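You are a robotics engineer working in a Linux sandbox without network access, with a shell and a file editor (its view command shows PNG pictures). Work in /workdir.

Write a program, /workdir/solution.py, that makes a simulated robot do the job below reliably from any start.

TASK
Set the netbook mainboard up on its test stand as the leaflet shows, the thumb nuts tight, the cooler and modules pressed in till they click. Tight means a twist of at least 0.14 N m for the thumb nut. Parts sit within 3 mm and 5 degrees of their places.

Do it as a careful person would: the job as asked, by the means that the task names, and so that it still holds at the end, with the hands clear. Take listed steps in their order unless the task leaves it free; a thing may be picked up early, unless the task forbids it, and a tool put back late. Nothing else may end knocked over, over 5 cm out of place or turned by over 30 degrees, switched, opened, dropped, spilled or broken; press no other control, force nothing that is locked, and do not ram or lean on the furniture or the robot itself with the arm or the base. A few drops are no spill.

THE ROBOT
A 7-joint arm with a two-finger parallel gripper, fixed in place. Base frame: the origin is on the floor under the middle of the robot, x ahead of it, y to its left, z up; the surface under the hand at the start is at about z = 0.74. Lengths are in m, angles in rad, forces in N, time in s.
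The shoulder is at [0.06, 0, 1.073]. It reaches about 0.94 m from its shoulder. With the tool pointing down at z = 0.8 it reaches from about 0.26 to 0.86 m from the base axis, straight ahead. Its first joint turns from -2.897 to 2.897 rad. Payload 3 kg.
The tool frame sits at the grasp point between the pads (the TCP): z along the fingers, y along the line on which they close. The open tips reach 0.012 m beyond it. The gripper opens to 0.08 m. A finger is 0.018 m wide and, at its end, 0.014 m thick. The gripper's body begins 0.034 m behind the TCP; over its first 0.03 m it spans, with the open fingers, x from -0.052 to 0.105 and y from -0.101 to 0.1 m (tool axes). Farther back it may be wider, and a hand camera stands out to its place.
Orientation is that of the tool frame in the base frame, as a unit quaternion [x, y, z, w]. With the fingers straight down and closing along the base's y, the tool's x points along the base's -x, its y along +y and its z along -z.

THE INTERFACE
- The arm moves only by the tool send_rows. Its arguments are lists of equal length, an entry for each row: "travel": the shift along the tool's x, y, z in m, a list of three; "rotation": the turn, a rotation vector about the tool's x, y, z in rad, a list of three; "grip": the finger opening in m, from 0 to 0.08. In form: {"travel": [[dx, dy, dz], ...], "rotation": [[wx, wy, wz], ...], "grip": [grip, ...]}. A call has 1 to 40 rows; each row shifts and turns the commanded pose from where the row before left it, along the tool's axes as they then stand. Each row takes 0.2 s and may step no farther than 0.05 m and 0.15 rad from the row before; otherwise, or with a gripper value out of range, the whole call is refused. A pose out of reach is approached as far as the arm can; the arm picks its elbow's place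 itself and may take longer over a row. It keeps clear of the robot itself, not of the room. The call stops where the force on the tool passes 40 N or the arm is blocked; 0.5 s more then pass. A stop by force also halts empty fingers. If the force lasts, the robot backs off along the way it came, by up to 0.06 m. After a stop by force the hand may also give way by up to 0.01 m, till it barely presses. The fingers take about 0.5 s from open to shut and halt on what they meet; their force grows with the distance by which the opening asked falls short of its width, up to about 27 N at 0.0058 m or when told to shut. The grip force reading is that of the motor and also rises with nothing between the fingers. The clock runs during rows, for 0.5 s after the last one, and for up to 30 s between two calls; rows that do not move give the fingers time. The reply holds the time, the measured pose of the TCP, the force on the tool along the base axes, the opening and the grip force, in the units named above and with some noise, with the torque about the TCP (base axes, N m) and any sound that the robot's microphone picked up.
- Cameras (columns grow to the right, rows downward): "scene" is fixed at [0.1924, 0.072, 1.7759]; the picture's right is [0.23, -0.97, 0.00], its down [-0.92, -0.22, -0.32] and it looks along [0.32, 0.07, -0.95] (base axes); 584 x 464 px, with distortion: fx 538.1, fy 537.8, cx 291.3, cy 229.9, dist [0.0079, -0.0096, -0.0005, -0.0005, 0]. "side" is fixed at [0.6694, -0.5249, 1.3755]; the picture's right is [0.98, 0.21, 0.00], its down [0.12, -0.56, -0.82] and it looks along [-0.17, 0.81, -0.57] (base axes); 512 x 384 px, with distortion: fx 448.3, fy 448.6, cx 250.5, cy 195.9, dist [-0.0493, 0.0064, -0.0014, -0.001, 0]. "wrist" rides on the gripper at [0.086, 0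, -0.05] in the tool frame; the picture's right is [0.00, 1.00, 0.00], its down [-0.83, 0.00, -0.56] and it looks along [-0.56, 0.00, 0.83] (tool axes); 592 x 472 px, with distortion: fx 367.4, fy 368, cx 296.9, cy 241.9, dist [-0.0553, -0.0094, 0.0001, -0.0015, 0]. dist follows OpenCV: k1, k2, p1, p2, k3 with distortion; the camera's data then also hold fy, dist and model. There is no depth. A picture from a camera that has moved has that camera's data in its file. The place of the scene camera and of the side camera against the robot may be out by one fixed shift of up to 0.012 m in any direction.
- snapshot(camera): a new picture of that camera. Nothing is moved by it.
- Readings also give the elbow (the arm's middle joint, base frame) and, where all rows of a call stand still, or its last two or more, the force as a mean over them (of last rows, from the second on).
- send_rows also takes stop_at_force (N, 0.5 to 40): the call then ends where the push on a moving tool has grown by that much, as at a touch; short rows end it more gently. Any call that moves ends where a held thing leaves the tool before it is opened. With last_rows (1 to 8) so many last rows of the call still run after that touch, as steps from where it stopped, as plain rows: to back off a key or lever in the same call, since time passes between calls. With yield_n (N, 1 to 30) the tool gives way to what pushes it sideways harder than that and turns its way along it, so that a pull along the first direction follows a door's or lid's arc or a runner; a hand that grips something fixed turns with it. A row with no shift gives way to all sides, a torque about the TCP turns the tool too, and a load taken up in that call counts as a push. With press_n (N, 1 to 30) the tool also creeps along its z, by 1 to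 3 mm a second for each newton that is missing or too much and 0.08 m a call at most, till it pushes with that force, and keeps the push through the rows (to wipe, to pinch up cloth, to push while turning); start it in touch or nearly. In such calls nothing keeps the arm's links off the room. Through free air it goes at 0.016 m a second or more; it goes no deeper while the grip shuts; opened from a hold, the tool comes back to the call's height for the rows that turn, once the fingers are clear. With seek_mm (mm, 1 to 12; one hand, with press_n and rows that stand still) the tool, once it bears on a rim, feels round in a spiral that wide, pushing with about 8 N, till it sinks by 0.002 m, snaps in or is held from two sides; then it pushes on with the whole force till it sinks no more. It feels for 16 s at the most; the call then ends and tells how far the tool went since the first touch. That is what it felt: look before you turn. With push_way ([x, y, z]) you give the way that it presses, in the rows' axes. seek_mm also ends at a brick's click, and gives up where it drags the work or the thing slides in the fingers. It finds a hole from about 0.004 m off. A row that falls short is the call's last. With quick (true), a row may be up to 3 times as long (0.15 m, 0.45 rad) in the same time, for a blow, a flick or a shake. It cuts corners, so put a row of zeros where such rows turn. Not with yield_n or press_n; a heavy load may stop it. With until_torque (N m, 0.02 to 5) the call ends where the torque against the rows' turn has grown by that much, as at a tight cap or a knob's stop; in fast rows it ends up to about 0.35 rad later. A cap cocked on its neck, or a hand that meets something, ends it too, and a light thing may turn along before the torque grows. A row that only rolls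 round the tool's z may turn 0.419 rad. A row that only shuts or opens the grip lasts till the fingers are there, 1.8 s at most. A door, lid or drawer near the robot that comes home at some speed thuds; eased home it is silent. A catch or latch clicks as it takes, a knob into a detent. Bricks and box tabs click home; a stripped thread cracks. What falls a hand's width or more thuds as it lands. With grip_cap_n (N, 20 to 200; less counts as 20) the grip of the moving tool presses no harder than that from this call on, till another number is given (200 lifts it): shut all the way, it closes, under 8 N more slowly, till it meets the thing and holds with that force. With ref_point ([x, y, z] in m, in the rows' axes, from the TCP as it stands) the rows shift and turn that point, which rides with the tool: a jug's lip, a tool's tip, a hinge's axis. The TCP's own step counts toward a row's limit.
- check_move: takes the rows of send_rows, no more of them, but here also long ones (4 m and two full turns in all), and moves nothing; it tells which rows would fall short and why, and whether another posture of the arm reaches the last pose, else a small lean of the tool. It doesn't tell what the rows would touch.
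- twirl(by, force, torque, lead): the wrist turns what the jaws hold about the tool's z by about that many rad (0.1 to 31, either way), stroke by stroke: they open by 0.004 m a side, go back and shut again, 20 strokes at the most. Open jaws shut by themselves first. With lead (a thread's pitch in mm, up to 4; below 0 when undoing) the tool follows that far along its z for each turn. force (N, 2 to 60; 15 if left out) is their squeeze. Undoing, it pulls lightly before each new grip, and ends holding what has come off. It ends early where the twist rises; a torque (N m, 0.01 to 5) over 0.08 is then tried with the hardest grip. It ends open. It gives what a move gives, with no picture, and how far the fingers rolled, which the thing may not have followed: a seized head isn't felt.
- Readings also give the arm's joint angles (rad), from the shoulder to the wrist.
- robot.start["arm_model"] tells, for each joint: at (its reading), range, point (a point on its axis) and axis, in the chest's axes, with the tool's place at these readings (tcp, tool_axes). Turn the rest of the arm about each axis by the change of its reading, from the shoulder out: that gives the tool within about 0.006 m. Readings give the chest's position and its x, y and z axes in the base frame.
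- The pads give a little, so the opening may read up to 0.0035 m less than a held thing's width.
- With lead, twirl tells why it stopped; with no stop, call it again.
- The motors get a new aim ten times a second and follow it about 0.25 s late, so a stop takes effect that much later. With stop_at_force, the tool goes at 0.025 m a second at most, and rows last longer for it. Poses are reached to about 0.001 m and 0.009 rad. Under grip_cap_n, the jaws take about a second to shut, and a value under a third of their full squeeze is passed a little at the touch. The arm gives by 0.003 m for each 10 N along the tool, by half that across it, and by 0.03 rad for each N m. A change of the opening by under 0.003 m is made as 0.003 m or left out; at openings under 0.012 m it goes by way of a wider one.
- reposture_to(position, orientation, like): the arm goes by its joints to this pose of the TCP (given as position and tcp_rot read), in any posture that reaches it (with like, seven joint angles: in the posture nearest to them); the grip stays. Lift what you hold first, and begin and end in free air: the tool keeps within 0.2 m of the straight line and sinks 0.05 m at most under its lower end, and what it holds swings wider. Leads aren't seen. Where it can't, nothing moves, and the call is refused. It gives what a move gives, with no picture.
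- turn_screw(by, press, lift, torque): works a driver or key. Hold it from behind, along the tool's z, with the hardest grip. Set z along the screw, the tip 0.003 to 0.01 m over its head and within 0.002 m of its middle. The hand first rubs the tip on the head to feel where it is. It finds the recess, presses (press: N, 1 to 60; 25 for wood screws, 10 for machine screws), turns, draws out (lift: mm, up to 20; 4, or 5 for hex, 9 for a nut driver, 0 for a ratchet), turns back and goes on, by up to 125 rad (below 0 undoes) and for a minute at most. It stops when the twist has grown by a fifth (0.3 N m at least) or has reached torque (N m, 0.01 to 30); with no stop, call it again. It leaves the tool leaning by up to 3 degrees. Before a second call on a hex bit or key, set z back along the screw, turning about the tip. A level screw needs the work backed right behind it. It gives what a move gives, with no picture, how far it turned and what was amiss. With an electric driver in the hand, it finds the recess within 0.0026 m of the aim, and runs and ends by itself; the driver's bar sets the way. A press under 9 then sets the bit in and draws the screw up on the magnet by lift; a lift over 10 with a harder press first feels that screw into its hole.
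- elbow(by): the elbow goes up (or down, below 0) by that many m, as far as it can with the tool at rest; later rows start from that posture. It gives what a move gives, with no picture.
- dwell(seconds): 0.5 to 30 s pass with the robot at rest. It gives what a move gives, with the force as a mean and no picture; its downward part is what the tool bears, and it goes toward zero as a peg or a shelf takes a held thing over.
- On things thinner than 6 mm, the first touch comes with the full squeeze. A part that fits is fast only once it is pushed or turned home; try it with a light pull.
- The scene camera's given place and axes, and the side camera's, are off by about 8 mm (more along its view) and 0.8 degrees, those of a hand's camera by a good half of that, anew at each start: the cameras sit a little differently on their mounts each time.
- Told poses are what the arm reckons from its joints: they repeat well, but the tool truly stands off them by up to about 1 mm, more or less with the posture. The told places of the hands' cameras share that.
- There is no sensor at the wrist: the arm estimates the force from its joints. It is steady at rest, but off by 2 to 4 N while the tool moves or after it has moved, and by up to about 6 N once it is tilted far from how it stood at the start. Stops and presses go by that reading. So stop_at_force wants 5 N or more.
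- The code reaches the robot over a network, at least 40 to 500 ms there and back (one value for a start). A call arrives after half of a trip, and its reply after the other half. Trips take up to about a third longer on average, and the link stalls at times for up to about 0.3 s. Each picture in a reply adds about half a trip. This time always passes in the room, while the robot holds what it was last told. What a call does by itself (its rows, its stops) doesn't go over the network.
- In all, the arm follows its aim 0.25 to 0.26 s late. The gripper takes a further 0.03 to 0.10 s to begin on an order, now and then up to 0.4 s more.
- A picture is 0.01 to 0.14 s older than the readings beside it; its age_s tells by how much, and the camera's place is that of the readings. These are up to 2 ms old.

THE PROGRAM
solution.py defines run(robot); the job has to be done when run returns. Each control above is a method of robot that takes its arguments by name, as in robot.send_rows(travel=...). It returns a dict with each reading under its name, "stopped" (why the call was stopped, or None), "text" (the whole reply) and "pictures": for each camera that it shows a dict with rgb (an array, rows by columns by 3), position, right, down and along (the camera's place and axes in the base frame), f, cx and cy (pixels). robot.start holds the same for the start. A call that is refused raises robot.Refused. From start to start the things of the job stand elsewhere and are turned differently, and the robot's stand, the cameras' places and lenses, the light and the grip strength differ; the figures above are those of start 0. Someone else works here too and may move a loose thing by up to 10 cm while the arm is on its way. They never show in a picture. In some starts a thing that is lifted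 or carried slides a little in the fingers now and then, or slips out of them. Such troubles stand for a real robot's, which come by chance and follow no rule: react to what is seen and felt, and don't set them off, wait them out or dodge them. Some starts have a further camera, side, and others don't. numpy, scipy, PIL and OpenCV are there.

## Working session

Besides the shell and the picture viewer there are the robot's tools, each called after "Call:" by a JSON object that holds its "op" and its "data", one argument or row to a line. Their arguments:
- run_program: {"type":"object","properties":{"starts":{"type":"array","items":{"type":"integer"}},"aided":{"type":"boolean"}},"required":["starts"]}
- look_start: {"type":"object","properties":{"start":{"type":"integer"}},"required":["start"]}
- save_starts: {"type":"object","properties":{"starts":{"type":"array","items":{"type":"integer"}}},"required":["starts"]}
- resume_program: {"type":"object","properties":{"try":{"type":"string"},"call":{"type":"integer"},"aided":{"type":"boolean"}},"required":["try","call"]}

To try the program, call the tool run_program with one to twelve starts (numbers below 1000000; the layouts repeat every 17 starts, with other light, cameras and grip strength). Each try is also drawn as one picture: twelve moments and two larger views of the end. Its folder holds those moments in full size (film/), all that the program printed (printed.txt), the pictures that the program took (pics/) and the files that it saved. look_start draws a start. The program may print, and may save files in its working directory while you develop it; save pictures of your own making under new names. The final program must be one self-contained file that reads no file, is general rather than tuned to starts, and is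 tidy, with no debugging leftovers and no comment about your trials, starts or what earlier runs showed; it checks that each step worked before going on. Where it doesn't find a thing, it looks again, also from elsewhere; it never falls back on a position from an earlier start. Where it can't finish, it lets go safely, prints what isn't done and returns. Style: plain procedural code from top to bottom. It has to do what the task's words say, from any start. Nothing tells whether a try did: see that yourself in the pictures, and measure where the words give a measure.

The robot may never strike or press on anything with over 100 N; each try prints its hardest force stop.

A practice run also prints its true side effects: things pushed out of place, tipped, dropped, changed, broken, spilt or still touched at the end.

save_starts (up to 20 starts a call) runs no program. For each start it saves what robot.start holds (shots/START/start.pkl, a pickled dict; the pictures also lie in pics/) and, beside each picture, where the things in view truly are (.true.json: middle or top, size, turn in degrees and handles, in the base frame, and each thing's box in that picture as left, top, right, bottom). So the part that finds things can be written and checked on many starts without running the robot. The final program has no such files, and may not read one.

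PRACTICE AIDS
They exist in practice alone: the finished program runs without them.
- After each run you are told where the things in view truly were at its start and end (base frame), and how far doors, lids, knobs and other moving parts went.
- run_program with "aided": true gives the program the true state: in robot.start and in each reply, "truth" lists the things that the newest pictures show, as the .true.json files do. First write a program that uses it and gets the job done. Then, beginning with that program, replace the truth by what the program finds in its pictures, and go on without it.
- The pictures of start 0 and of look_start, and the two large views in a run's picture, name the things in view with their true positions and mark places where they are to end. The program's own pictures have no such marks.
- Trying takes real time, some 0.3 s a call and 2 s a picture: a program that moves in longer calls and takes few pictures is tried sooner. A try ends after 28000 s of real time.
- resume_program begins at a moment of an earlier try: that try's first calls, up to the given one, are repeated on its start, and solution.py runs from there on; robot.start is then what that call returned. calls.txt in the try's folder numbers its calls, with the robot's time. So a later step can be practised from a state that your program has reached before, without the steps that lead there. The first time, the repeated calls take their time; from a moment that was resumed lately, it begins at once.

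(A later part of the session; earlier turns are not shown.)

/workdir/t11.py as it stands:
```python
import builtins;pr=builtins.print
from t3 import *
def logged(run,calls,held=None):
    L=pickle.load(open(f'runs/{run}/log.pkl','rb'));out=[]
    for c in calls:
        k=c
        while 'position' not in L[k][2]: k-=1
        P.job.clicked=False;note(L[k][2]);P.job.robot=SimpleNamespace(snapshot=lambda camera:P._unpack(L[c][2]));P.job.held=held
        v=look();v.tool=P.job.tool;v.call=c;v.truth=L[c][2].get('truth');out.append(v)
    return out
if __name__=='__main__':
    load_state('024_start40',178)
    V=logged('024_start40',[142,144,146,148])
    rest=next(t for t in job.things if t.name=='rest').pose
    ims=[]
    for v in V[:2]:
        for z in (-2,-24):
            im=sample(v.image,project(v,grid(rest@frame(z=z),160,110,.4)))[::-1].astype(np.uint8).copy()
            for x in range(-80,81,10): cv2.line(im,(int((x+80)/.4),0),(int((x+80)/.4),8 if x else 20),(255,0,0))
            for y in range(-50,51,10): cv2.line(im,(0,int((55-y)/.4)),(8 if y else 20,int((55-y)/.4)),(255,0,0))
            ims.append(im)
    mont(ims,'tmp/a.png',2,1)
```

```bash
cd /workdir && cat src/f_lost.py
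```

```text
# ---------------------------------------------------------------- finding a part that has slipped out

DIRECTIONS = np.array([[np.cos(a), np.sin(a)] for a in np.arange(20) * pi / 10])
CUBE_TURNS = Rotation.create_group("O").as_matrix()


def views_around(point, distance):
    """Pictures of a spot from as many sides as the arm allows."""
    leaflet, views = obstacles(["leaflet"]), []
    for spin in (-1.5, 0.0, 1.5, 3.0):
        poses = [hand_pose(point, bearing(point) + spin + extra, tilt)
                 @ frame(0.56 * distance - 86, 0, 50 - 0.83 * distance)
                 for tilt in (-0.15, 0.1, -0.4, 0.3) for extra in (0, -0.3, 0.3, -0.6, 0.6)]
        poses = [raised(pose, job.table + 80) for pose in poses]
        pose = next((pose for pose in poses if comfort(pose) > 0.05 and clearance(pose, 80, leaflet) > 20), None)
        if pose is not None:
            travel(pose)
            views.append(look())
    return views


def likeness(view, thing):
    """How much each pixel speaks for the part. What else is known to stand about is left out."""
    known = [apply(other.pose, piece) for other in job.things if other is not thing and other.name != "rest"
             for piece in ([SKELETONS["leaflet"]] if other.name == "leaflet"
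                           else SHAPES[other.name][other.name in ("stand", "board", "rack"):])]
    return (colour_share(view, thing.name) * view.free * (1 - cover(view, known, 1))).astype(np.float32)


def likely_places(thing, views, around, reach, count):
    """The points at which the pictures agree best on a patch of the part's colours."""
    size = np.sqrt(np.prod(np.sort(bounds(thing.name)[1])[1:]))
    points = grid(frame(*around), 2 * reach, 2 * reach, max(2, reach / 120))
    points[..., 2] = ground(points, 1)
    points = np.vstack([points + UP * height for height in (2, 7, 13, 22)])
    votes, counts = 0, 0
    for view in views:
        spread = 0.25 * size * view.focal[0] / norm(view.pose[:3, 3] - around)
        values = likeness(view, thing)
        blobs = cv2.GaussianBlur(values, (0, 0), spread) - cv2.GaussianBlur(values, (0, 0), 3 * spread)
        pixels = project(view, points)
        votes, counts = votes + np.sqrt(np.maximum(sample(blobs, pixels), 0)), counts + sample(view.free, pixels)
    votes, places = votes / (counts + 0.5), []
    for _ in range(count):
        places.append(points[np.unravel_index(votes.argmax(), votes.shape)])
        log('    place', places[-1], votes.max().round(2))  # dbg
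        votes[norm((points - places[-1])[..., :2], axis=2) < size + 5] = 0
    return places


def silhouette_scores(views, maps, points, width):
    """For many placings of a part's corners: how well their outlines part its colours from the rest."""
    scores = 0
    for view, values in zip(views, maps):
        step = width * view.focal[0] / norm(view.pose[:3, 3] - points[0, 0])
        pixels = project(view, points).astype(np.float32)
        rim = np.take_along_axis(pixels, (pixels @ DIRECTIONS.T).argmax(1)[..., None], 1)
        sides = np.repeat(np.roll(rim, -1, 1) - rim, 3, 1)
        stops = np.repeat(rim, 3, 1) + sides * np.tile([1 / 6, 1 / 2, 5 / 6], len(DIRECTIONS))[:, None]
        normals, lengths = unit(sides) @ [[0, -1], [1, 0]], norm(sides, axis=2)
        values, edges = (cv2.GaussianBlur(layer, (0, 0), 0.5 * step) for layer in (values, view.edges))
        contrast = sample(values, stops - step * normals) - sample(values, stops + step * normals)
        scores = scores + ((contrast + 0.7 * edge_strength(edges, stops, normals)) * lengths).sum(1) / lengths.sum(1)
    return scores


def fit_freely(thing, views, place):
    """The pose of a part that lies near a place in any way, and how well it fits."""
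    shape, (middle, size) = SHAPES[thing.name], bounds(thing.name)
    corners = hull_corners(thing.name) - middle
    maps = [likeness(view, thing) for view in views]
    chance, radius = np.random.default_rng(0), norm(size) / 2
    turns = Rotation.from_rotvec(chance.uniform(-pi, pi, (480, 1)) * UP).as_matrix() @ np.tile(CUBE_TURNS, (20, 1, 1))
    places = np.tile(place, (len(turns), 1))
    for spread in (0.25, 0.2, 0.15, 0.1, 0.07, 0.05, 0.03, 0.02):
        copies = 4800 // len(turns)
        turns = Rotation.from_rotvec(chance.normal(0, spread, (4800, 3))).as_matrix() @ np.tile(turns, (copies, 1, 1))
        places = np.tile(places, (copies, 1)) + chance.normal(0, 0.6 * spread * radius, (4800, 3))
        points = corners @ turns.transpose(0, 2, 1) + places[:, None]
        scores = silhouette_scores(views, maps, points, 0.6 + 0.5 * spread * radius)
        best = np.argsort(-scores + np.maximum(job.table - 1 - points[..., 2].min(1), 0))[:120]
        turns, places = turns[best], places[best]
    upmost = turns[0][:, abs(turns[0][2]).argmax()]
    levelled = Rotation.from_rotvec(np.cross(upmost * np.sign(upmost[2]), UP)).as_matrix() @ turns[0]
    alike, found = CUBE_TURNS[abs(abs(CUBE_TURNS) @ size - size).max(1) < 3], []
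    for turn in np.vstack([turns[0] @ alike, levelled @ alike]):
        pose = offset(np.r_[places[0], Rotation.from_matrix(turn).as_rotvec()])
        if thing.name == "board" and pose[2, 2] < -0.5:
            continue
        pose = search(views, shape, pose @ frame(*-middle), (3, 3, 3, 0, 0, 0))
        for reach in (radius / 10, radius / 20):
            pose = search(views, shape, pose, (reach / 2, reach / 2, reach, 0, 0, 0)) if reach > 4 else pose
            pose, fit = refine(views, shape, pose, (2, 2, 2, 0.1, 0.1, 0.1), pose @ frame(*middle))
        found.append((evidence(views, shape, pose), pose, fit))
    _, pose, fit = max(found, key=lambda entry: entry[0])
    log('    fit', apply(pose, middle), 'lean %.0f fit %.2f sil %.2f' % (57.3 * lean_of(pose), fit, scores.max() / len(views)), sorted([(round(e), round(57.3 * lean_of(q))) for e, q, f in found])[::-1][:8])  # dbg
    return pose, fit


def find_again(thing, reach):
    """Looks for a part that may have fallen: first around its last place, then all over the table."""
    forget(thing)
    back_off()
    set_fingers(80)
    middle, size = bounds(thing.name)
    spot = np.r_[apply(thing.pose, middle)[:2], job.table + 10]
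    for around, reach in ((spot, reach), (spot, 220), (job.stand[:3, 3], 480)):
        distance = 150 + size.max() + reach * (reach > 40)
        views = survey_views(0.4) if reach > 400 else views_around(around, distance)
        for place in likely_places(thing, views, around, reach, 1 if reach <= 40 else 3):
            close = views if reach <= 40 else views_around(place, 150 + size.max())
            if len(close) < 2:
                continue
            pose, fit = fit_freely(thing, close, likely_places(thing, close, place, 16, 1)[0])
            apart = [norm(apply(other.pose, middle) - apply(pose, middle)) for other in job.things
                     if other.name == thing.name]
            if fit > 0.25 and min(apart, default=99) > 6:
                upside_down = thing.name == "spacer" and pose[2, 2] < 0
                thing.pose = pose @ frame(z=12, roll=pi) if upside_down else pose
                job.things.append(thing)
                return
    raise Lost(f"the {thing.name} could not be found again")


# ---------------------------------------------------------------- righting a part that has fallen over

def next_pitch(pitch):
    """The next rest on the way to upright for a part that lies at this pitch."""
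    return 0.0 if abs(pitch) < 2.2 else np.sign(pitch) * pi / 2


def hinge_of(thing):
    """The point by which a fallen part is taken."""
    return np.array([0, 0, GRIPS[thing.name][1][2] - 4]) if is_card(thing) else bounds(thing.name)[0]


def deepest_grasp(centre, yaw, tilt, span):
    """The hand pose that has a point farthest within the pads while the tips stay off the ground, and that depth."""
    shifts = np.arange(-8, 9, 2)
    poses = [hand_pose(centre, yaw, tilt) @ frame(-x, 0, -3) for x in shifts]
    tips = np.array([apply(pose, finger_tips(span + 4)) for pose in poses])
    backs = np.maximum((ground(tips, 1) + 0.3 - tips[..., 2]).max(1) / np.cos(tilt), 0)
    depths = np.minimum(9 - abs(shifts), 9.2 - backs)
    best = np.argmax(np.minimum(depths, 4.5) - 0.01 * abs(shifts))
    return poses[best] @ frame(z=-backs[best]), depths[best]


def pick_up_fallen(thing):
    """Grasps a lying part, if possible with the hand tilted so that tilting back will raise it; gives the tilt for that.
    Taken otherwise than by its sides, a part can only be moved to where there is more room, or be rolled flat."""
    width, _, yaws = GRIPS[thing.name]
    middle, size = bounds(thing.name)
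    holds = [(frame(yaw=yaw)[:3, 1], width, hinge_of(thing)) for yaw in yaws]
    holds += [(side * np.eye(3)[k], size[k], middle) for k in (1, 2) for side in (1, -1) if size[k] > 6]
    forget(thing)
    points, plans = obstacles(), []
    for number, (axis, span, point) in enumerate(holds):
        across = thing.pose[:3, :3] @ axis
        yaw = np.arctan2(-across[0], across[1])
        _, face, top = thing.pose[:3, :3].T @ frame(yaw=yaw)[:3, :3]
        pitch = np.arctan2(-top[0], top[2])
        roll = wrap(2 * np.arctan2(-face[0], face[2])) / 2 if axis[2] and is_card(thing) else 0
        for tilt in np.linspace(LEAST_TILT, MOST_TILT, 11) if abs(across[2]) < 0.5 else ():
            pose, depth = deepest_grasp(apply(thing.pose, point), yaw, tilt, span)
            wanted = tilt + (next_pitch(pitch) - pitch if number < len(yaws) else -roll)
            short = max(wanted - MOST_TILT, LEAST_TILT - wanted, 0)
            if number >= len(yaws):
                short += 2.5 + 0.3 * abs(tilt) - 0.5 * abs(roll)
            elif is_card(thing):
                short = 0.3 * (pitch < 0) + (abs(pitch - tilt) / 2 if depth > 4 else 0.8 + 2 * abs(tilt))
            value, opening = merit(pose, [span + 5, span + 10], points)
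            if value > -0.3 and depth > -1.5 and span <= 75:
                value = min(value, 0.6) - 2 * (value < 0) + 0.1 * min(depth, 4) - short - abs(across[2]) - 0.05 * abs(tilt)
                plans.append((value, pose @ frame(z=1.0 * (depth < 2.5)), min(opening, 80), (point, axis, span), wanted))
    job.things.append(thing)
    if not plans:
        raise Trouble(f"there is no room to grasp the {thing.name}")
    _, pose, job.opening, grip, wanted = max(plans, key=lambda plan: plan[0])
    log('  rescue lean %.0f hand' % (57.3 * lean_of(thing.pose)), stance(pose)[3:], apply(inv(pose) @ thing.pose, grip[0]), grip[1], job.opening, 'value %.2f' % _, 'call', len(job.robot.log))  # dbg
    travel(pose @ frame(z=-45))
    reach_for(thing, pose)
    log('  down', job.tool[2, 3] - job.table, job.reading["ft_force"])  # dbg
    take_hold(thing, *grip)
    return wanted


def take_deeper():
    """Lays a card that is held by the very tips on top of a thumb nut, and takes it again farther in."""
    thing, pitch, choices = job.held, pitch_in_hand(), []
    points = obstacles()
    for x, y in STUDS:
        for yaw in heading(job.board) + SQUARE:
            pose = hand_pose((0, 0, 0), yaw, np.sign(pitch) * pi / 2 - pitch)
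            corners = apply(pose @ job.hold, corners_of(SHAPES[thing.name]))
            underside_middle = np.r_[apply(pose @ job.hold, bounds(thing.name)[0] + UP)[:2], corners[:, 2].min()]
            pose = shifted(pose, apply(job.board, (x, y, 13)) - underside_middle)
            grasp = hand_pose(apply(pose @ job.hold, hinge_of(thing)) + 6 * UP, yaw)
            value = min(merit(grasp, [job.gap + play(thing)], points)[0], 0.8)
            choices.append((value - 0.05 * abs(stance(grasp)[6] - stance(job.tool)[6]), pose, grasp))
    _, pose, grasp = max(choices, key=lambda choice: choice[0])
    travel(pose)
    descend(shifted(pose, 0.3 * UP), 1.5, 6)
    log('  deeper %.2f' % _, (job.tool - pose)[:3, 3], job.reading["ft_force"], 'call', len(job.robot.log))  # dbg
    set_fingers(job.gap + play(hand_over()))
    descend(grasp, 2)
    take_hold(thing, hinge_of(thing), np.sign(job.hold[1, 0]) * np.array([1, 0, 0]), GRIPS[thing.name][0])


def swing_card():
    """Stands a card up between the fingers: its contacts go under the board's edge and the hand swings round that.
    Tells whether there was room for it."""
    pitch, hinge = pitch_in_hand(), hinge_of(job.held)
    pivot, arm = apply(job.hold, hinge), hinge[2] - 5.5
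    thickness = 0.6 if is_thin(job.held.name) else 2.1
    leans = np.linspace(abs(pitch), -0.07, 20)
    arc = [(-14, 0, -2.5, abs(pitch)), (0, 0, -2.5, abs(pitch))] + [(0, 0, 0, lean) for lean in leans]
    edges = [frame(-78, 0, -2), frame(78, 0, -2, pi)]
    edges += [frame(x, -54 * side, -2, side * pi / 2) for x in (-24, 0, 24) for side in (1, -1)]
    points, choices = obstacles(), []
    for edge in edges:
        edge = job.board @ edge
        poses = [hand_pose(apply(edge @ frame(back, pitch=pi / 2 - lean), (-arm, 0, gap - thickness)),
                           heading(edge) + pi * (pitch < 0)) @ frame(*-pivot) for back, _, gap, lean in arc]
        value = min(merit(pose, [job.gap], points)[0] for pose in poses[::3])
        choices.append((min(value, 0.4) - 0.02 * abs(stance(poses[0])[6] - stance(job.tool)[6]), edge, poses))
    value, edge, poses = max(choices, key=lambda choice: choice[0])
    log('  swing %.2f' % value, apply(inv(job.board), edge[:3, 3]), pivot, '%.2f' % pitch, 'call', len(job.robot.log))  # dbg
    if value < -0.15 or abs(pitch) > 2:
        return False
    travel(poses[0])
    tucked = descend(poses[0], 2) and descend(poses[1], 2)
    if tucked:
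        job.hold = frame(*pivot) @ frame(pitch=pitch) @ frame(*-pivot) @ job.hold
        send(poses[2:], loaded=True, stop_at_force=25)
        log('  swung', (job.tool - poses[-1])[:3, 3], job.reading["ft_force"], job.reading["stopped"])  # dbg
    move(shifted(job.aim, -12 * edge[:3, 0]), 3)
    return tucked


def measure_card():
    """Sees how a card sits between the fingers, and which way round. It rests on the table meanwhile,
    since one picture alone leaves its distance open."""
    touch_table(-pitch_in_hand())
    view, shape, height = look(), SHAPES[job.held.name], bounds(job.held.name)[1][2]
    start = job.tool @ job.hold
    start[2, 3] = job.table
    foot = hand_pose(start[:3, 3], heading(job.tool))
    guesses = [search([view], shape, start @ turn, (12, 0, 0, 0, 0.5, 0), foot)
               for turn in (frame(), frame(yaw=pi), frame(z=height, roll=pi), frame(z=height, pitch=pi))]
    poses = [refine([view], shape, guess, (1, 0.4, 0.4, 0.02, 0.05, 0.01), foot)[0] for guess in guesses]
    old = job.hold  # dbg
    job.hold = inv(job.tool) @ max(poses, key=lambda pose: evidence([view], shape, pose))
    log('  faces', [round(evidence([view], shape, pose)) for pose in poses], (job.hold - old)[:3, 3], 'pitch %.2f' % pitch_in_hand(), 'call', len(job.robot.log) - 1)  # dbg
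    move(shifted(job.tool, 12 * UP), 3)


def stand_card_up():
    """Brings a card that was picked up lying into line with the fingers; tells whether that worked."""
    if apply(job.hold, hinge_of(job.held))[2] > 8.5 and is_thin(job.held.name):
        take_deeper()
    for _ in range(3):
        if abs(pitch_in_hand()) > 0.45 and not swing_card():
            break
        measure_card()
        if abs(pitch_in_hand()) < 0.45:
            return True
    return False


def fetch(thing, seats):
    """Takes a part in a grasp that serves to seat it, setting it down and righting it as often as that needs."""
    for _ in range(6):
        if lean_of(thing.pose) < (0.4 if is_card(thing) or thing.name == "board" else 0.1):
            if pick_up(thing, seats):
                return
            set_down(-pitch_in_hand())
            continue
        tilt = pick_up_fallen(thing)
        if is_card(thing) and abs(job.hold[1, 0]) > 0.9 and stand_card_up():
            return
        set_down(tilt)
        find_again(thing, 40)
    raise Trouble(f"the {thing.name} could not be righted")
```

```bash
cd /workdir && cat src/g_steps.py src/z_run.py; cat build; cat dev.py
```

```text
# ---------------------------------------------------------------- the steps of the leaflet

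PITCH = 0.8
ATTEMPTS = 12


def slide_on(seat, rim):
    """Lets a spacer or the board down over the studs; tells whether it went on."""
    if lower(seat, rim) > 2 and not (feel_in(seat) and height_over(seat) < 5):
        return False
    let_go()
    return True


def is_seated(thing, seat):
    """Looks from above whether the thing lies on its seat."""
    if norm((job.tool - seat)[:2, 3]) > 25:
        travel(hand_pose(seat[:3, 3], bearing(seat[:3, 3])))
    pose, fit = refine([look()], SHAPES[thing.name], seat, (1.5, 1.5, 0, 0, 0, 0.01))
    log('  seated', difference(seat, pose) * [1, 1, 1, 57, 57, 57], 'fit %.2f' % fit)  # dbg
    thing.pose = pose
    return fit > 0.22 and norm(difference(seat, pose)[:3]) < 2.5


def twirl(nut, turn):
    """Turns a nut down its thread with a light grip; tells whether it has stopped."""
    note(job.robot.twirl(by=turn, force=15, torque=0.2, lead=PITCH))
    job.aim = job.tool
    nut.pose = shifted(nut.pose, -UP * PITCH * job.reading["fingers rolled"] / (2 * pi))
    log('  twirl', (job.tool - nut.pose)[:3, 3], '%.1f' % (nut.pose - job.board)[2, 3], job.reading["fingers rolled"], round(job.gap), (job.reading["stopped"] or '')[:40], job.reading.get("heard"))  # dbg
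    return "twist" in (job.reading["stopped"] or "")


def start_nut(seat, rim):
    """Sets a nut on its stud and gives it a first turn; tells whether it went on."""
    if lower(seat, rim) > 5.4 and not feel_in(seat):
        return False
    twirl(hand_over(), 6)
    return True


def twists(opening):
    """What the wrist reads as twist while the fingers roll on with this opening."""
    start, readings = job.aim, []
    set_fingers(opening)
    for k in range(1, 15):
        send([start @ frame(yaw=0.11 * k)], loaded=True)
        readings.append(job.reading["ft_torque"][2])
    set_fingers(24)
    move(start)
    return np.array(readings)


def tighten(nut, seat):
    """Runs the nut down, then turns with the full grip till the twist shows that it is tight."""
    def go_to(height):
        point = seat[:3, 3] + height * UP
        set_fingers(25)
        if norm(job.tool[:3, 3] - point) > 10:
            travel(hand_pose(point, bearing(point) + 0.8))
            reach_for(nut, hand_pose(point, bearing(point) + 0.8))
        point[:2] = (point[:2] + job.tool[:2, 3]) / 2
        send(sweep(job.aim, hand_pose(point, bearing(point) + 0.8)))

    for _ in range(10):
        go_to(20 + max((nut.pose - seat)[2, 3], 1.3))
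        if twirl(nut, 10) or (nut.pose - seat)[2, 3] < -0.5:
            go_to(19.5)
            idle = twists(24).mean()
            # The knurl slips through the fingers tooth by tooth, so it is the peaks that count.
            peaks = [np.percentile(twists(0), 85) - idle for _ in range(3)]
            log('  twist', ' '.join('%.2f' % p for p in peaks), job.reading.get("heard"))  # dbg
            if np.median(peaks) >= 0.17:
                move(shifted(job.aim, 55 * UP), 8)
                return is_seated(nut, seat)
    set_fingers(25)
    return False


def push(floor, force):
    """Pushes down harder and harder, giving way sideways, till there is a click."""
    start = job.tool[2, 3]  # dbg
    while not job.clicked and job.reading["ft_force"][2] < force and job.tool[2, 3] > floor:
        if not move(shifted(job.aim, np.array(job.reading["ft_force"]) * [0.08, 0.08, 0] - 1.2 * UP), loaded=True):
            break
    if start != job.tool[2, 3]: log('  press %.1f' % (job.tool[2, 3] - start), job.reading["ft_force"], job.clicked)  # dbg


def wiggle(seat, depth):
    """Rubs the held part round on the rim of its socket under a light load, till it has sunk to this height."""
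    middle, steps = job.tool, 0
    while steps < 28 and height_over(seat) > depth and not job.clicked:
        steps += 1
        radius, angle = 0.3 + 0.07 * steps, 1.3 * steps
        move(shifted(middle, [radius * np.cos(angle), radius * np.sin(angle), (job.tool - middle)[2, 3] - 1.4]), loaded=True)
    if steps: log('  wiggle', steps, (job.tool - middle)[:3, 3], job.reading["ft_force"])  # dbg
    if steps:
        move(job.tool, loaded=True)


def plug_in(seat, rim):
    """Pushes a part into its socket; tells whether it went in."""
    for shift in (0, 1.5, -1.5, 0):
        # The fingers centre the part one way; across that, other places are tried where it meets the rim.
        touch = lower(shifted(seat, shift * unit(job.tool[:3, 0] * [1, 1, 0])), rim)
        floor = job.tool[2, 3] - max(touch, 0) - 3.5
        if touch < rim + 1.5:
            wiggle(seat, rim - 2.5)
        if height_over(seat) < rim - 0.5:
            set_fingers(0)
            push(floor, 14)
        if job.clicked or height_over(seat) < rim - 2.5:
            push(floor, 32)
            log('  height %.1f' % height_over(seat))  # dbg
            if job.clicked or touch > -2.5:
                let_go()
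                return True
            # It went down too far and beside the socket, so it hangs nearer to the camera than it seemed to.
            sight_line = job.hold[:3, 3] - CAMERA
            job.hold = shifted(job.hold, touch * sight_line / sight_line[2])
        move(shifted(job.tool, (rim + 5 - height_over(seat)) * UP), 3)
        bring_over([seat])
    return False


def press_home(thing, seat):
    """Presses with the shut fingers on a part that stands in its socket and has not clicked yet."""
    if not job.clicked:
        set_fingers(0)
        top, points = apply(seat, (0, 0, bounds(thing.name)[1][2] + 12.2)), obstacles(without=thing)
        poses = [hand_pose(top, heading(seat) + yaw) for yaw in SQUARE]
        pose = max(poses, key=lambda pose: merit(pose, [8], points)[0] - 0.1 * abs(stance(pose) - stance(job.tool))[6])
        travel(pose)
        move(shifted(pose, 12 * UP), 10)
        descend(shifted(pose, -UP), 1.2, 7)
        push(top[2] - 3, 32)
        move(shifted(job.tool, 50 * UP), 8)
    is_seated(thing, seat)  # dbg
    thing.pose = seat
    return job.clicked


# Each step: the part, its place on the mounted board, the turns that look alike, the height of the rim
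# that it has to pass, the way to put it on and the way to make sure of it.
STEPS = ([("spacer", frame(x, y, -14), ROUND, 20.4, slide_on, is_seated) for x, y in STUDS[::-1]]
         + [("board", frame(), (0,), 8.4, slide_on, is_seated)]
         + [("nut", frame(x, y), ROUND, 6.5, start_nut, tighten) for x, y in STUDS[::-1]]
         + [(name, place, turns, rim, plug_in, press_home) for name, place, turns, rim in (
             ("heat sink", frame(-24, 0, 1.5), (0, pi), 6.5),
             ("fan", frame(-24, 0, 18.5), SQUARE, 6),
             ("memory module", frame(14, 12, 0, pi / 2), (0,), 6),
             ("memory module", frame(35, 12, 0, pi / 2), (0,), 6),
             ("drive card", frame(-24, 43), (0,), 6),
             ("radio card", frame(-24, -43), (0,), 6),
             ("fault display", frame(24, -44), (0,), 6),
             ("boot stick", frame(60, 0, 0, pi / 2), (0,), 11),
             ("clock battery", frame(-66, 0, 0, pi / 2), (0,), 6))])


def choose_part(name, seat):
    """The part to use next: one that is already in work, else the first in the rack or the nearest."""
    for turn in (0.0, 1.3, -1.3):
        loose = [thing for thing in job.things if thing.name == name and not thing.fixed]
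        if loose:
            return min(loose, key=lambda thing: thing.slot[2] if thing.slot
                       else norm((thing.pose - seat)[:2, 3]) - 1000 * thing.strayed)
        survey(survey_views(turn))
    raise Lost(f"no {name} was found")


def seat_under(thing, seats, rim):
    """The seat that a thing already stands on, if any."""
    for seat in seats:
        off = difference(seat, thing.pose)
        if norm(off[:2]) < 2.5 and off[2] < min(rim, 6.5) and norm(off[3:]) < 0.2:
            return seat
    return None


def fit_part(name, seats, rim, put_on, secure):
    """Fetches a part and fits it on its seat, looking for it anew whenever something goes wrong."""
    job.clicked, doubts = False, 0
    for attempt in range(ATTEMPTS):
        checkpoint()  # dbg
        try:
            if job.missing is not None:
                find_again(job.missing, 110)
                job.missing = None
            thing = job.held or choose_part(name, seats[0])
            log(name, 't %.0f' % job.reading["t"], 'call', len(job.robot.log))  # dbg
            seat = seat_under(thing, seats, rim) if doubts < 2 else None
            if seat is None:
                if job.held is None:
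                    fetch(thing, seats)
                inject(thing)  # dbg
                seat = bring_over(seats)
                job.clicked, doubts = False, 0
                if not put_on(seat, rim):
                    if attempt % 2:
                        set_down(-pitch_in_hand())
                    print(f"Trying again: the {name} did not go on.")
                    continue
            if secure(thing, seat):
                thing.fixed = True
                return
            print(f"Trying again: the {name} is not home.")
            job.missing, doubts = thing, doubts + 1
        except Slipped as trouble:
            print(f"Trying again: {trouble}.")
            log('  at call', len(job.robot.log) - 1, job.tool[:3, 3])  # dbg
            job.missing = hand_over()
        except Trouble as trouble:
            print(f"Trying again: {trouble}.")
            if job.held is None and job.missing is None:
                back_off()
                if thing.strayed:
                    job.missing = thing
                else:
                    survey(survey_views(attempt * 1.3))
    raise Lost(f"the {name} would not go on")


def measure_board():
    """Sees where the board has come to lie, within the play of its holes."""
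    views = []
    for turn in (pi / 2, pi):
        travel(hand_pose(job.board[:3, 3] + 90 * UP, heading(job.board) + turn))
        views.append(look())
    pose, fit = refine(views, SHAPES["board"], job.board, (1, 1, 0.1, 0, 0, 0.01))
    log('board', difference(job.board, pose) * [1, 1, 1, 57, 57, 57], fit)  # dbg
    job.board = pose


def assemble():
    if not job.things:  # dbg
      calibrate(find_stand())
      survey(survey_views(0))
    for name, place, turns, *way in STEPS[job.done:]:
        if name == "heat sink":
            measure_board()
        fit_part(name, [job.board @ place @ frame(yaw=turn) for turn in turns], *way)
        job.done += 1


def log(*words):  # dbg
    print(*words)  # dbg


def withdraw():
    """Puts down what is still held and takes the hand away."""
    try:
        if job.held is not None:
            set_down(-pitch_in_hand())
    except (Trouble, job.robot.Refused):
        job.held = None
    back_off()
    move(raised(job.aim, job.table + 120), 8)


def run(robot):
    job.robot, job.clicked, job.opening, job.eye, job.table = robot, False, 80.0, np.eye(4), TABLE_HEIGHT
    job.things, job.racked, job.colours, job.held, job.missing, job.done = [], list(RACK_SLOTS), {}, None, None, 0
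    note(robot.start)
    job.aim = job.tool
    restore()  # dbg
    try:
        assemble()
        print("The mainboard is set up.")
    except (Trouble, Lost, robot.Refused) as trouble:
        print(f"Not finished: {trouble}. Still to be fitted: {', '.join(step[0] for step in STEPS[job.done:])}.")
    withdraw()
#!/bin/bash
# ./build [final | "[('RUN', CALL, {inject}), ...]"]
cd /workdir; cat src/*.py > prog.py
if [ "$1" = final ]; then grep -v '# dbg$' prog.py > solution.py; else cat prog.py dev.py > solution.py
if [ -n "$1" ]; then sed -i "s/^_RESUME = None/_RESUME = $1/" solution.py; fi; fi
cat prog.py dev.py > devprog.py
if [ -n "$INJ" ]; then sed -i "s/^_INJECT = {}/_INJECT = $INJ/" solution.py; fi
python3 -m py_compile solution.py


# ---- development tail
import pickle as _pk, os as _os, traceback as _tb
np.set_printoptions(precision=1, suppress=True, linewidth=200)
_RESUME = None


def _pack(r):
    r = dict(r)
    if r.get('pictures'):
        r['pictures'] = {c: dict(p, rgb=cv2.imencode('.png', p['rgb'])[1]) for c, p in r['pictures'].items()}
    return r


def _unpack(r):
    r = dict(r)
    if r.get('pictures'):
        r['pictures'] = {c: dict(p, rgb=cv2.imdecode(p['rgb'], 1)) for c, p in r['pictures'].items()}
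    return r


class _End(BaseException):
    pass


class _Log:
    def __init__(self, robot, old=None, upto=0):
        self.r, self.old, self.upto = robot, old, upto
        self.start = _unpack(old[0][2]) if old else robot.start
        self.log = [('start', {}, _pack(self.start))]
        self.Refused = robot.Refused if robot else RuntimeError

    def __getattr__(self, name):
        def call(**kw):
            n = len(self.log)
            if self.old and n <= self.upto:
                if n >= len(self.old) or self.old[n][0] != name:
                    raise _End('replay diverged at call %d' % n)
                self.log.append(self.old[n])
                return _unpack(self.old[n][2])
            if self.r is None:
                raise _End('end of log')
            r = getattr(self.r, name)(**kw)
            self.log.append((name, kw, _pack(r)))
            return r
        return call


_run = run
_print, _lines, _states = print, [], {}


def print(*a):
    _lines.append(' '.join(str(x) for x in a))


def checkpoint():
    import zlib
    _states[len(job.robot.log) - 1 + _BASE] = zlib.compress(_pk.dumps({k: v for k, v in vars(job).items() if k != 'robot'}), 1)


def load_state(run, call):
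    import zlib
    vars(job).update(_pk.loads(zlib.decompress(_pk.load(open('/workdir/runs/%s/states.pkl' % run, 'rb'))[call])))


def restore():
    "finds the checkpoint that matches the moment resumed"
    global _BASE
    start = job.robot.start
    if _RESUME and start["t"] > 1:
        import zlib
        best = []
        for run, call, inj in _RESUME:
            state = _pk.loads(zlib.decompress(_pk.load(open('/workdir/runs/%s/states.pkl' % run, 'rb'))[call]))
            best.append((norm(state['tool'][:3, 3] - job.tool[:3, 3]) + abs(state['reading']['t'] - start['t']), run, call, inj))
        _, run, call, inj = min(best)
        print('resumed', run, call, inj, '%.1f' % _)
        load_state(run, call)
        _BASE = call
        _INJECT.update(inj)
        globals()['ATTEMPTS'] = inj.get('attempts', 12)


_BASE = 0


def run(robot):
    log = _Log(robot)
    try:
        _run(log)
    except BaseException:
        print(_tb.format_exc()[-900:])
    finally:
        _pk.dump(log.log, open('log.pkl', 'wb'))
        _pk.dump(_states, open('states.pkl', 'wb'))
        open('out.txt', 'w').write('\n'.join(_lines) + '\n')
        _print('\n'.join([l[:150] for l in _lines if l.startswith(('Try', 'Not', 'The'))][-6:] + [_lines[-1][-200:]]))


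_INJECT = {}


def inject(thing):
    "fault injection: drop a part once, at a share of the way to the board"
    if _INJECT.get('random'):
        g = np.random.default_rng(int(job.robot.start["pictures"]["wrist"]["rgb"].astype(np.int64).sum()))
        p = _INJECT.pop('random')
        for n in ("heat sink", "fan", "memory module", "drive card", "radio card", "fault display", "boot stick", "clock battery"):
            if g.random() < p:
                _INJECT[n] = [round(g.uniform(0.1, 0.7), 2)]
        globals()['ATTEMPTS'] = _INJECT.get('attempts', 12)
        print('  will drop', dict(_INJECT))
    if _INJECT.get('stop') is not None and job.done > _INJECT['stop']:
        raise _End('stop')
    if _INJECT.get(thing.name):
        share = _INJECT[thing.name].pop(0)
        goal = job.aim.copy(); goal[:2, 3] += share * (job.board[:2, 3] - goal[:2, 3])
        route = plan_route([job.aim, shifted(goal, 5 * UP)])
        send(route[:-2]); job.opening = job.gap + 8
        print('  injected drop', thing.name, len(job.robot.log))
        send(route[-2:] + [shifted(route[-1], 14 * unit((job.board[:3, 3] - goal[:3, 3]) * [1, 1, 0]))])


_fit_part = fit_part


def fit_part(name, *a):
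    "in tests, a failed step does not end the run, and steps can be left out"
    if _INJECT.get('only') and name not in _INJECT['only']:
        return
    try:
        _fit_part(name, *a)
    except Lost as e:
        if not _INJECT.get('go on'):
            raise
        print('Not finished (test goes on):', e)
        job.missing = None
        withdraw()
```

```bash
cd /workdir && ls runs | tail -14; cat rs.py rep.py pm.py ed.py; grep -n "" runs/032_start86/out.txt | sed -n '/radio card t/,$p' | cut -c1-220 | head -70
```

```text
031_start83
031_start84
032_start85
032_start86
032_start87
032_start88
032_start89
032_start90
032_start91
032_start92
032_start93
032_start94
032_start95
032_start97
"rs.py RUNPREFIX start...: the rescue lines"
import sys,re,glob
for s in sys.argv[2:]:
    print('==',s);last=''
    for l in open(glob.glob(f'runs/{sys.argv[1]}_start{s}/out.txt')[0]):
        l=re.sub(r' +',' ',l.strip())
        if l.startswith('fit'): l=re.sub(r' sil.*?\[\((\d+), \d+\), \((\d+).*',r' ev \1/\2',l)
        elif l.startswith('rescue'): l=re.sub(r'rescue lean \d+ hand','  R',l)
        elif l.startswith('down'): l='  down %.1f %s'%(float(l.split()[1]),l.split()[-1][:-1])
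        elif l.startswith(('Try','Not','injec','deeper','swing','faces','set down')): l=l.replace('Trying again: ','!')
        else: continue
        if l!=last: print(l[:120],end='\n' if l[0] in '!Nifs' and not l.startswith('fit') else ' ')
        last=l
"rep.py: replay(run, checkpoint, hook_name, nth) -> runs the current code on logged replies until the hook function is entered"
from t11 import *
class Got(BaseException): pass
class Rep:
    Refused=RuntimeError
    def __init__(s,L,n): s.L,s.log=L,[0]*(n+1)
    def __getattr__(s,name):
        def call(**kw):
            n=len(s.log)
            while n<len(s.L) and s.L[n][0]!=name and name=='snapshot':
                P.note(s.L[n][2]);n+=1;s.log.append(0)
            if n>=len(s.L): raise P._End()
            if s.L[n][0]!=name: return next(s.L[k][2] for k in range(n-1,0,-1) if 'position' in s.L[k][2])
            s.log.append(0);return P._unpack(s.L[n][2])
        return call
def replay(run,c,hook=None,nth=1,attempts=1):
    L=pickle.load(open(f'runs/{run}/log.pkl','rb'));load_state(run,c);job.robot=Rep(L,c);P._lines.clear()
    name,place,turns,*way=STEPS[job.done];P.ATTEMPTS=attempts;count=[0];got=[]
    if hook:
        old=getattr(P,hook)
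        def h(*a):
            count[0]+=1
            if count[0]==nth: got.extend(a);raise Got()
            return old(*a)
        setattr(P,hook,h)
    try: P._fit_part(name,[job.board@place@frame(yaw=t) for t in turns],*way)
    except (Got,P._End,Lost) as e: pass
    finally:
        if hook: setattr(P,hook,old)
    return got
def checkpoints(run): return sorted(pickle.load(open(f'runs/{run}/states.pkl','rb')))
"pm.py RUN:call[:x,y,z] ...: a crop around a point (or whole picture) from the nearest snapshot -> tmp/a.png"
from t11 import *
import sys,glob
ims=[];labs=[];C={}
for a in sys.argv[2:]:
    s,c,*p=a.split(':');run=glob.glob(f'runs/{sys.argv[1]}_start{s}')[0][5:];c=int(c)
    if run not in C: C={run:pickle.load(open(f'runs/{run}/log.pkl','rb'))};load_state(run,sorted(pickle.load(open(f'runs/{run}/states.pkl','rb')))[0])
    L=C[run]
    while L[c][0]!='snapshot': c-=1
    v=make_view(P._unpack(L[c][2])['pictures']['wrist']);v.pose=v.told@job.eye;im=v.image
    if p:
        q=np.array(eval(p[0]),float);u=project(v,q);r=int(75*v.focal[0]/norm(v.pose[:3,3]-q))
        im=cv2.getRectSubPix(im,(2*r,2*r),tuple(map(float,u)))
    im=cv2.resize(im,(340,340 if p else 272),interpolation=cv2.INTER_AREA if im.shape[1]>340 else cv2.INTER_CUBIC)
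    ims.append((255*(np.clip(im,0,255)/255)**.7).astype(np.uint8)[...,::-1]);labs.append(f'{s}:{c}')
mont(ims,'tmp/a.png',4,1,labs)
"sub(file, old, new): exact unique replacement; fn(file, name, text): replace a top-level function"
import re
def sub(f,old,new):
    p='/workdir/src/'+f;s=open(p).read();assert s.count(old)==1,(f,old,s.count(old));open(p,'w').write(s.replace(old,new))
def fn(f,name,text):
    p='/workdir/src/'+f;s=open(p).read()
    m=re.search(r'^def %s\(.*?(?=^\S|\Z)'%name,s,re.S|re.M) if False else re.search(r'^def %s\([^\n]*\n(?:(?:[ \t][^\n]*)?\n)*'%name,s,re.M);assert m,name
    open(p,'w').write(s[:m.start()]+(text.strip('\n')+'\n\n\n' if text.strip() else '')+s[m.end():])
223:radio card t 2002 call 862
224:  sight radio card [ 0.1 -0.1  0.   0.   0.  -0.1] fit 0.44
225:  grasp tilt 0.0 spin 0.72 open 34 direct True q [0.288, 0.628, -0.161, 1.833, 0.204, 0.667, -0.86]
226:  close [ 0.5 -0.2  0.2 -0.1  0.  -0.2] fit 0.27 0.11
227:  gap 21.6 19.0 [-1.  -0.   0.5]
228:  injected drop radio card 870
229:Trying again: the radio card slipped out of the fingers.
230:  at call 870 [632.7 167.6 792.1]
231:    place [645.1 122.  752. ] 0.43
232:    place [689.1  86.  757. ] 0.25
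233:    place [617.1  80.  752. ] 0.23
234:    place [645.1 120.  752. ] 0.33
235:    fit [648.3 132.1 750.6] lean 90 fit 0.54 sil 0.39 [(164, 90), (135, 89), (108, 90), (61, 88), (56, 89), (55, 91), (54, 93), (48, 95)]
236:radio card t 2063 call 893
237:  rescue lean 90 hand [-0.   0.   0.   0.6] [-6.   0.  10.1] [-1.  0.  0.] 27 value -0.12 call 893
238:  down 22.054879103090116 [2.8, -2.1, 0.2]
239:  gap 21.1 18.7 [-6.1  0.  10.6]
240:  deeper 0.62 [-0.  -0.7  0.2] [1.3, -2.2, 1.4] call 900
241:  gap 21.0 9.9 [-0.1 -0.   5.8]
242:  swing 0.36 [78.  0. -2.] [-0.1  0.   5.8] 1.57 call 904
243:  swung [  9.5 -11.2 -15.4] [2.8, -3.8, -4.0] stopped in row 11: the force on the tool changed by as much as was asked; the commanded pose now lies on the row's line, as far along as the tool got
244:  set down tilt -0.00 [522.3  71.7 757.5] -9.3 [3.8, -2.5, -0.5]
245:  faces [26, 29, 31, 35] [-16.3   0.2 -34.8] pitch 2.60 call 913
246:  swing -0.64 [78.  0. -2.] [-5.5  0.  10. ] 2.60 call 915
247:  set down tilt -0.85 [507.1  54.3 759.7] 4.8 [2.0, -3.3, 1.3]
248:    place [471.1  74.6 742. ] 0.0
249:    place [471.1  74.6 742. ] 0.0
250:    fit [476.   77.9 753.5] lean 79 fit 0.05 sil 0.03 [(-16, 79), (-17, 102), (-17, 90), (-17, 90), (-21, 102), (-23, 90), (-24, 80), (-25, 91)]
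251:    place [435.1 270.6 750. ] 0.28
252:    place [685.1  86.6 757. ] 0.27
253:    place [665.1  36.6 752. ] 0.27
254:    place [435.1 264.6 750. ] 0.17
255:    fit [444.  257.  747.9] lean 89 fit 0.23 sil 0.17 [(56, 89), (54, 90), (53, 90), (53, 89), (52, 89), (49, 89), (48, 94), (48, 89)]
256:    place [695.1  84.6 763. ] 0.17
257:    fit [699.5  84.1 758.8] lean 55 fit 0.34 sil 0.16 [(56, 55), (51, 125), (49, 51), (43, 91), (42, 127), (30, 95), (30, 94), (25, 88)]
258:  rescue lean 55 hand [ 0.1 -0.1  0.   0.7] [-0.  0.  3.] [-1.  0.  0.] 32 value 0.53 call 963
259:  down 26.65487910309014 [2.4, -2.3, 0.2]
260:Trying again: the fingers missed the radio card.
261:    place [667.5  38.1 752. ] 0.27
262:    place [645.5  74.1 757. ] 0.26
263:    place [711.5 188.1 752. ] 0.25
264:    place [667.5  38.1 752. ] 0.23
265:    fit [670.6  35.8 747.5] lean 91 fit 0.23 sil 0.23 [(64, 91), (64, 88), (63, 92), (63, 92), (63, 89), (63, 88), (61, 89), (54, 92)]
266:    place [629.5  80.1 757. ] 0.19
267:    fit [616.7  77.  746.2] lean 92 fit 0.30 sil 0.22 [(62, 92), (61, 91), (60, 92), (60, 91), (59, 91), (59, 91), (54, 91), (53, 91)]
268:radio card t 2325 call 1001
269:Trying again: there is no room to grasp the radio card.
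270:    place [666.7  39.  752. ] 0.26
271:    place [618.7  79.  752. ] 0.25
272:    place [650.7  73.  763. ] 0.22
273:    place [666.7  39.  752. ] 0.22
274:    fit [664.7  35.6 747.3] lean 90 fit 0.26 sil 0.24 [(70, 92), (70, 91), (70, 90), (69, 90), (67, 90), (66, 90), (64, 90), (63, 91)]
275:radio card t 2377 call 1024
276:Trying again: there is no room to grasp the radio card.
277:    place [666.7  37.6 752. ] 0.27
278:    place [616.7  79.6 752. ] 0.25
279:    place [732.7 -70.4 747. ] 0.23
280:    place [666.7  39.6 752. ] 0.22
281:    fit [664.7  35.5 747.6] lean 89 fit 0.26 sil 0.24 [(66, 89), (66, 89), (65, 90), (65, 90), (64, 90), (64, 90), (63, 90), (62, 90)]
282:radio card t 2428 call 1047
283:Trying again: there is no room to grasp the radio card.
284:    place [666.7  37.5 752. ] 0.27
285:    place [618.7  79.5 752. ] 0.25
286:    place [730.7 -74.5 742. ] 0.23
287:    place [668.7  39.5 752. ] 0.23
288:    fit [670.6  36.  747.5] lean 88 fit 0.27 sil 0.24 [(69, 88), (69, 88), (65, 90), (64, 90), (63, 91), (63, 91), (59, 90), (59, 90)]
289:radio card t 2480 call 1070
290:Trying again: there is no room to grasp the radio card.
291:Not finished (test goes on): the radio card would not go on
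292:fault display t 2486 call 1073
```

```bash
cd /workdir && for s in 85 86 87 88 89 90 91 92 93 94 95 97; do echo == $s; grep -E "injected|rescue|deeper|swing|swung|faces|set down|^Try|^Not" runs/032_start$s/out.txt | awk '/injected/{p=($3!="heat"&&$3!="fan")} p' | sed -e 's/: the force on the tool.*//' -e 's/Trying again: /!/' -e 's/  */ /g' | cut -c1-110 | uniq | awk '/injected/{n=0} {n++; if(n<=11) print}' | grep -v "^ rescue" | tr '\n' '|' | sed 's/| injected/\n injected/g' | cut -c1-700; echo; done
```

```text
== 85
 injected drop memory module 637|!the memory module slipped out of the fingers.| set down tilt -0.39 [731. 83. 754.3] -0.7 [2.3, -0.9, 0.2]| deeper 0.49 [ 0.5 1.1 18.8] [-0.3, -0.9, 1.1] call 693|!the fingers missed the memory module.|!the fingers missed the memory module.|!the fingers missed the memory module.
 injected drop drive card 955|!the drive card slipped out of the fingers.|!the fingers missed the drive card.|!the fingers missed the drive card.|!the fingers missed the drive card.|!the fingers missed the drive card.
 injected drop boot stick 1202|!the boot stick slipped out of the fingers.|

== 86
 injected drop memory module 735|!the memory module slipped out of the fingers.| deeper 0.44 [ 0. -0.2 -0.4] [3.2, -2.3, -0.3] call 765| swing 0.22 [ -0. -54. -2.] [-1. 0. 6.3] 1.57 call 769| swung [-0.3 -1.4 0.9] [-2.0, -6.0, -4.4] None| set down tilt 0.00 [477.7 64.9 771.2] 3.9 [0.9, -3.2, 0.1]| faces [206, 169, 133, 139] [-4.9 0.2 3.7] pitch 0.51 call 776| swing 0.39 [ -0. -54. -2.] [ 4.3 0.1 12.6] 0.51 call 778| swung [-1. -2. -0.5] [-1.1, -4.1, -2.6] None| set down tilt 0.00 [478.5 63.8 774.1] 0.3 [2.5, -0.8, -2.0]
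 injected drop radio card 870|!the radio card slipped out of the fingers.| deeper 0.62 [-0. -0.7 0.2] [1.3, -2.2, 1.4] call 900| swing 0.36 [78. 0. -2.] [-0.1 0. 5.8] 1.57 call 904| swung [ 9.5 -11.2 -15.4] [2.8, -3.8, -4.0] stopped in row 11| set down tilt -0.00 [522.3 71.7 757.5] -9.3 [3.8, -2.5, -0.5]| faces [26, 29, 31, 35] [-16.3 0.2 -34.8] pitch 2.60 call 913| swing -0.64 [78. 0. -2.] [-5.5 0. 10. ] 2.60 call 915| set down tilt -0.85 [507.1 54.3 759.7] 4.8 [2.0, -3.3, 1.3]
 injected drop fault display 1081|!the fault display slipped out of the fingers.|!the hand was blocked on its way to the fault display.|!the hand was blocked on its way to the fault display.|!the hand was blocked on its way to the fault display.|!the hand was blocked on its way to the fault display.|

== 87
 injected drop boot stick 935|!the boot stick slipped out of the fingers.|

== 88
 injected drop boot stick 818|!the boot stick slipped out of the fingers.| set down tilt -0.01 [555.9 116.5 756.5] -1.0 [0.4, -0.2, 2.8]| set down tilt -0.85 [540.9 98.6 754.8] -0.2 [-2.1, -1.4, 2.8]| swing 0.40 [-78. 0. -2.] [-3.7 -0. 8.7] 1.64 call 892| swung [0.4 1.6 1.1] [-2.0, 2.9, 2.1] None| set down tilt 0.00 [312.2 349.4 788. ] 6.1 [-0.7, -1.2, 1.3]| faces [31, 31, 32, 32] [ 9.9 0.2 -37.6] pitch -2.83 call 899
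 injected drop clock battery 964|!the clock battery slipped out of the fingers.| swing -0.31 [ 24. -54. -2.] [-6. -0. 13.1] 2.86 call 992|!the clock battery slipped out of the fingers.| swing 0.40 [ -0. -54. -2.] [-5.6 0. 9.9] 1.59 call 1021| swung [ 0.4 -0.3 -0.1] [-1.7, -3.3, 0.6] None| set down tilt 0.00 [424.8 225.7 768.7] 0.6 [0.5, 0.5, 1.5]| faces [34, 34, 21, 21] [-0.2 -0.2 0.5] pitch 0.02 call 1028|

== 89
 injected drop fault display 718|!the fault display slipped out of the fingers.| deeper 0.56 [-0.8 0.1 -0.3] [-1.1, -1.3, 4.2] call 744| swing 0.40 [ 24. -54. -2.] [0.2 0. 6. ] 1.57 call 748| swung [0. 0.6 0.8] [-2.9, -5.0, -0.1] None| set down tilt 0.00 [454.3 147. 772.4] 2.9 [0.5, 1.8, 0.8]| faces [37, 35, 42, 46] [ 7.2 0. -27.8] pitch -2.70 call 755| swing -0.58 [-78. 0. -2.] [-2.4 0.4 22. ] -2.70 call 757| set down tilt -0.85 [476.3 74.5 762. ] -4.8 [0.5, -1.9, -1.4]
 injected drop boot stick 895|!the boot stick slipped out of the fingers.|

== 90
 injected drop memory module 691|!the memory module slipped out of the fingers.|!the fingers missed the memory module.|!the fingers missed the memory module.|!the fingers missed the memory module.|!the fingers missed the memory module.|!there is no room to grasp the memory module.|

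== 91
 injected drop memory module 819|!the memory module slipped out of the fingers.| set down tilt 0.17 [510.3 185.8 754. ] -0.8 [-0.6, -0.4, 3.2]| deeper 0.41 [-0.1 -0.1 19.2] [-1.4, 0.6, 2.6] call 875|!the fingers missed the memory module.|!the fingers missed the memory module.|!there is no room to grasp the memory module.|Not finished (test goes on): the memory module would not go on
 injected drop radio card 1206|!the radio card slipped out of the fingers.|!the radio card slipped out of the fingers.| set down tilt 0.00 [525. 197.4 752.9] -0.7 [-1.0, 0.5, 2.9]| deeper 0.73 [0.3 0. 1. ] [-2.1, 0.1, 3.5] call 1288| swing 0.28 [78. -0. -2.] [ 0.3 -0. 5. ] 1.57 call 1292| swung [ 1.8 -0.9 0.5] [2.6, -3.2, 0.0] None| set down tilt -0.00 [525.2 196.5 772.2] 4.9 [-0.3, 0.9, 3.3]
 injected drop fault display 1339|!the fault display slipped out of the fingers.|!the fingers missed the fault display.| deeper 0.71 [ 1. -0.7 0.7] [-4.2, 1.3, 6.5] call 1424| swing 0.40 [78. -0. -2.] [0.6 0. 5.6] 1.58 call 1428| swung [ 9.6 -13.1 -17.1] [0.3, 0.9, -1.8] stopped in row 12| set down tilt 0.00 [521.7 197.1 759.7] -10.2 [-1.5, 1.1, 1.8]| faces [22, 9, 18, 23] [ 6.4 0.7 -43.1] pitch -2.86 call 1435| swing -1.25 [ 24. -54. -2.] [0.6 0.2 7.6] -2.86 call 1437|

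== 92
 injected drop boot stick 806|!the boot stick slipped out of the fingers.
 injected drop clock battery 883|!the clock battery slipped out of the fingers.|

== 93

== 94
 injected drop drive card 857|!the drive card slipped out of the fingers.|!the fingers missed the drive card.| set down tilt -0.04 [558.5 150. 752.5] -0.7 [-0.7, -1.2, -0.1]|!the drive card slipped out of the fingers.| deeper 0.60 [0.3 0. 0.1] [-0.4, -0.7, -0.9] call 985| swing 0.40 [-24. -54. -2.] [-0.6 -0. 5.4] 1.57 call 989
 injected drop boot stick 1111|!the boot stick slipped out of the fingers.
 injected drop clock battery 1178|!the clock battery slipped out of the fingers.| set down tilt 0.00 [652.4 54.2 761.8] 0.7 [0.4, -1.2, 0.1]| faces [21, 21, 9, 9] [ 0.8 -0.1 0.7] pitch -0.07 call 1210|!the clock battery slipped out of the fingers.|!there is no room to grasp the clock battery.|Not finished (test goes on): the clock battery would not go on|

== 95
 injected drop radio card 807|!the radio card slipped out of the fingers.| deeper 0.59 [-0.1 0.1 0.5] [1.0, 0.6, 1.5] call 839| swing 0.37 [78. 0. -2.] [0.2 0. 6.4] 1.57 call 843| swung [ 0.7 -0.5 0.3] [5.4, -1.7, -0.6] None| set down tilt -0.00 [545.6 208.7 772.5] 4.4 [2.1, 0.4, 2.9]| faces [67, 42, 47, 46] [-3.6 -0.2 4.2] pitch 0.49 call 850| swing 0.40 [78. 0. -2.] [ 6.5 -0. 13.1] 0.49 call 852| swung [-0.1 -0.6 0.4] [3.0, -2.0, -0.1] None| set down tilt 0.00 [540.6 208.8 775.9] 1.0 [2.7, 0.4, 1.0]|

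== 97
 injected drop memory module 790|!the memory module slipped out of the fingers.| set down tilt -0.59 [607.7 158.5 755.7] -0.7 [-0.4, -0.9, -0.3]| deeper 0.46 [ 0.3 -0.1 -0.3] [-1.2, 0.3, 0.1] call 852| swing 0.25 [ 0. -54. -2.] [0.3 0. 6.7] 1.57 call 856| swung [ 0.3 -1.2 2.2] [-6.6, -5.8, 1.9] None| set down tilt 0.00 [542.6 222.3 774.3] 5.3 [-1.3, 0.0, 1.7]| faces [156, 135, 126, 119] [-3.2 0.3 4. ] pitch 0.45 call 863| swing 0.39 [ 0. -54. -2.] [ 6.3 0.3 12.8] 0.45 call 865
 injected drop radio card 1008|!the radio card slipped out of the fingers.| set down tilt -0.04 [649.2 143. 753.7] -0.2 [-0.6, -0.2, -0.2]| deeper 0.69 [-0.8 0.3 -0.2] [-0.6, 0.8, -0.5] call 1070| swing 0.40 [-78. 0. -2.] [-0. 0. 5.9] 1.57 call 1074| swung [-3. 3.6 -0.1] [-7.0, 4.6, -2.2] None| set down tilt -0.00 [471.4 334.4 768.2] 0.1 [-0.8, -0.1, 0.2]| faces [51, 34, 36, 37] [-8. 0. -0.4] pitch 0.51 call 1083| swing 0.40 [-78. 0. -2.] [2.3 0.1 8.2] 0.51 call 1085
 injected drop clock battery 1192|!the clock battery slipped out of the fingers.|!there is no room to grasp the clock battery.|Not finished (test goes on): the clock battery would not go on|
```

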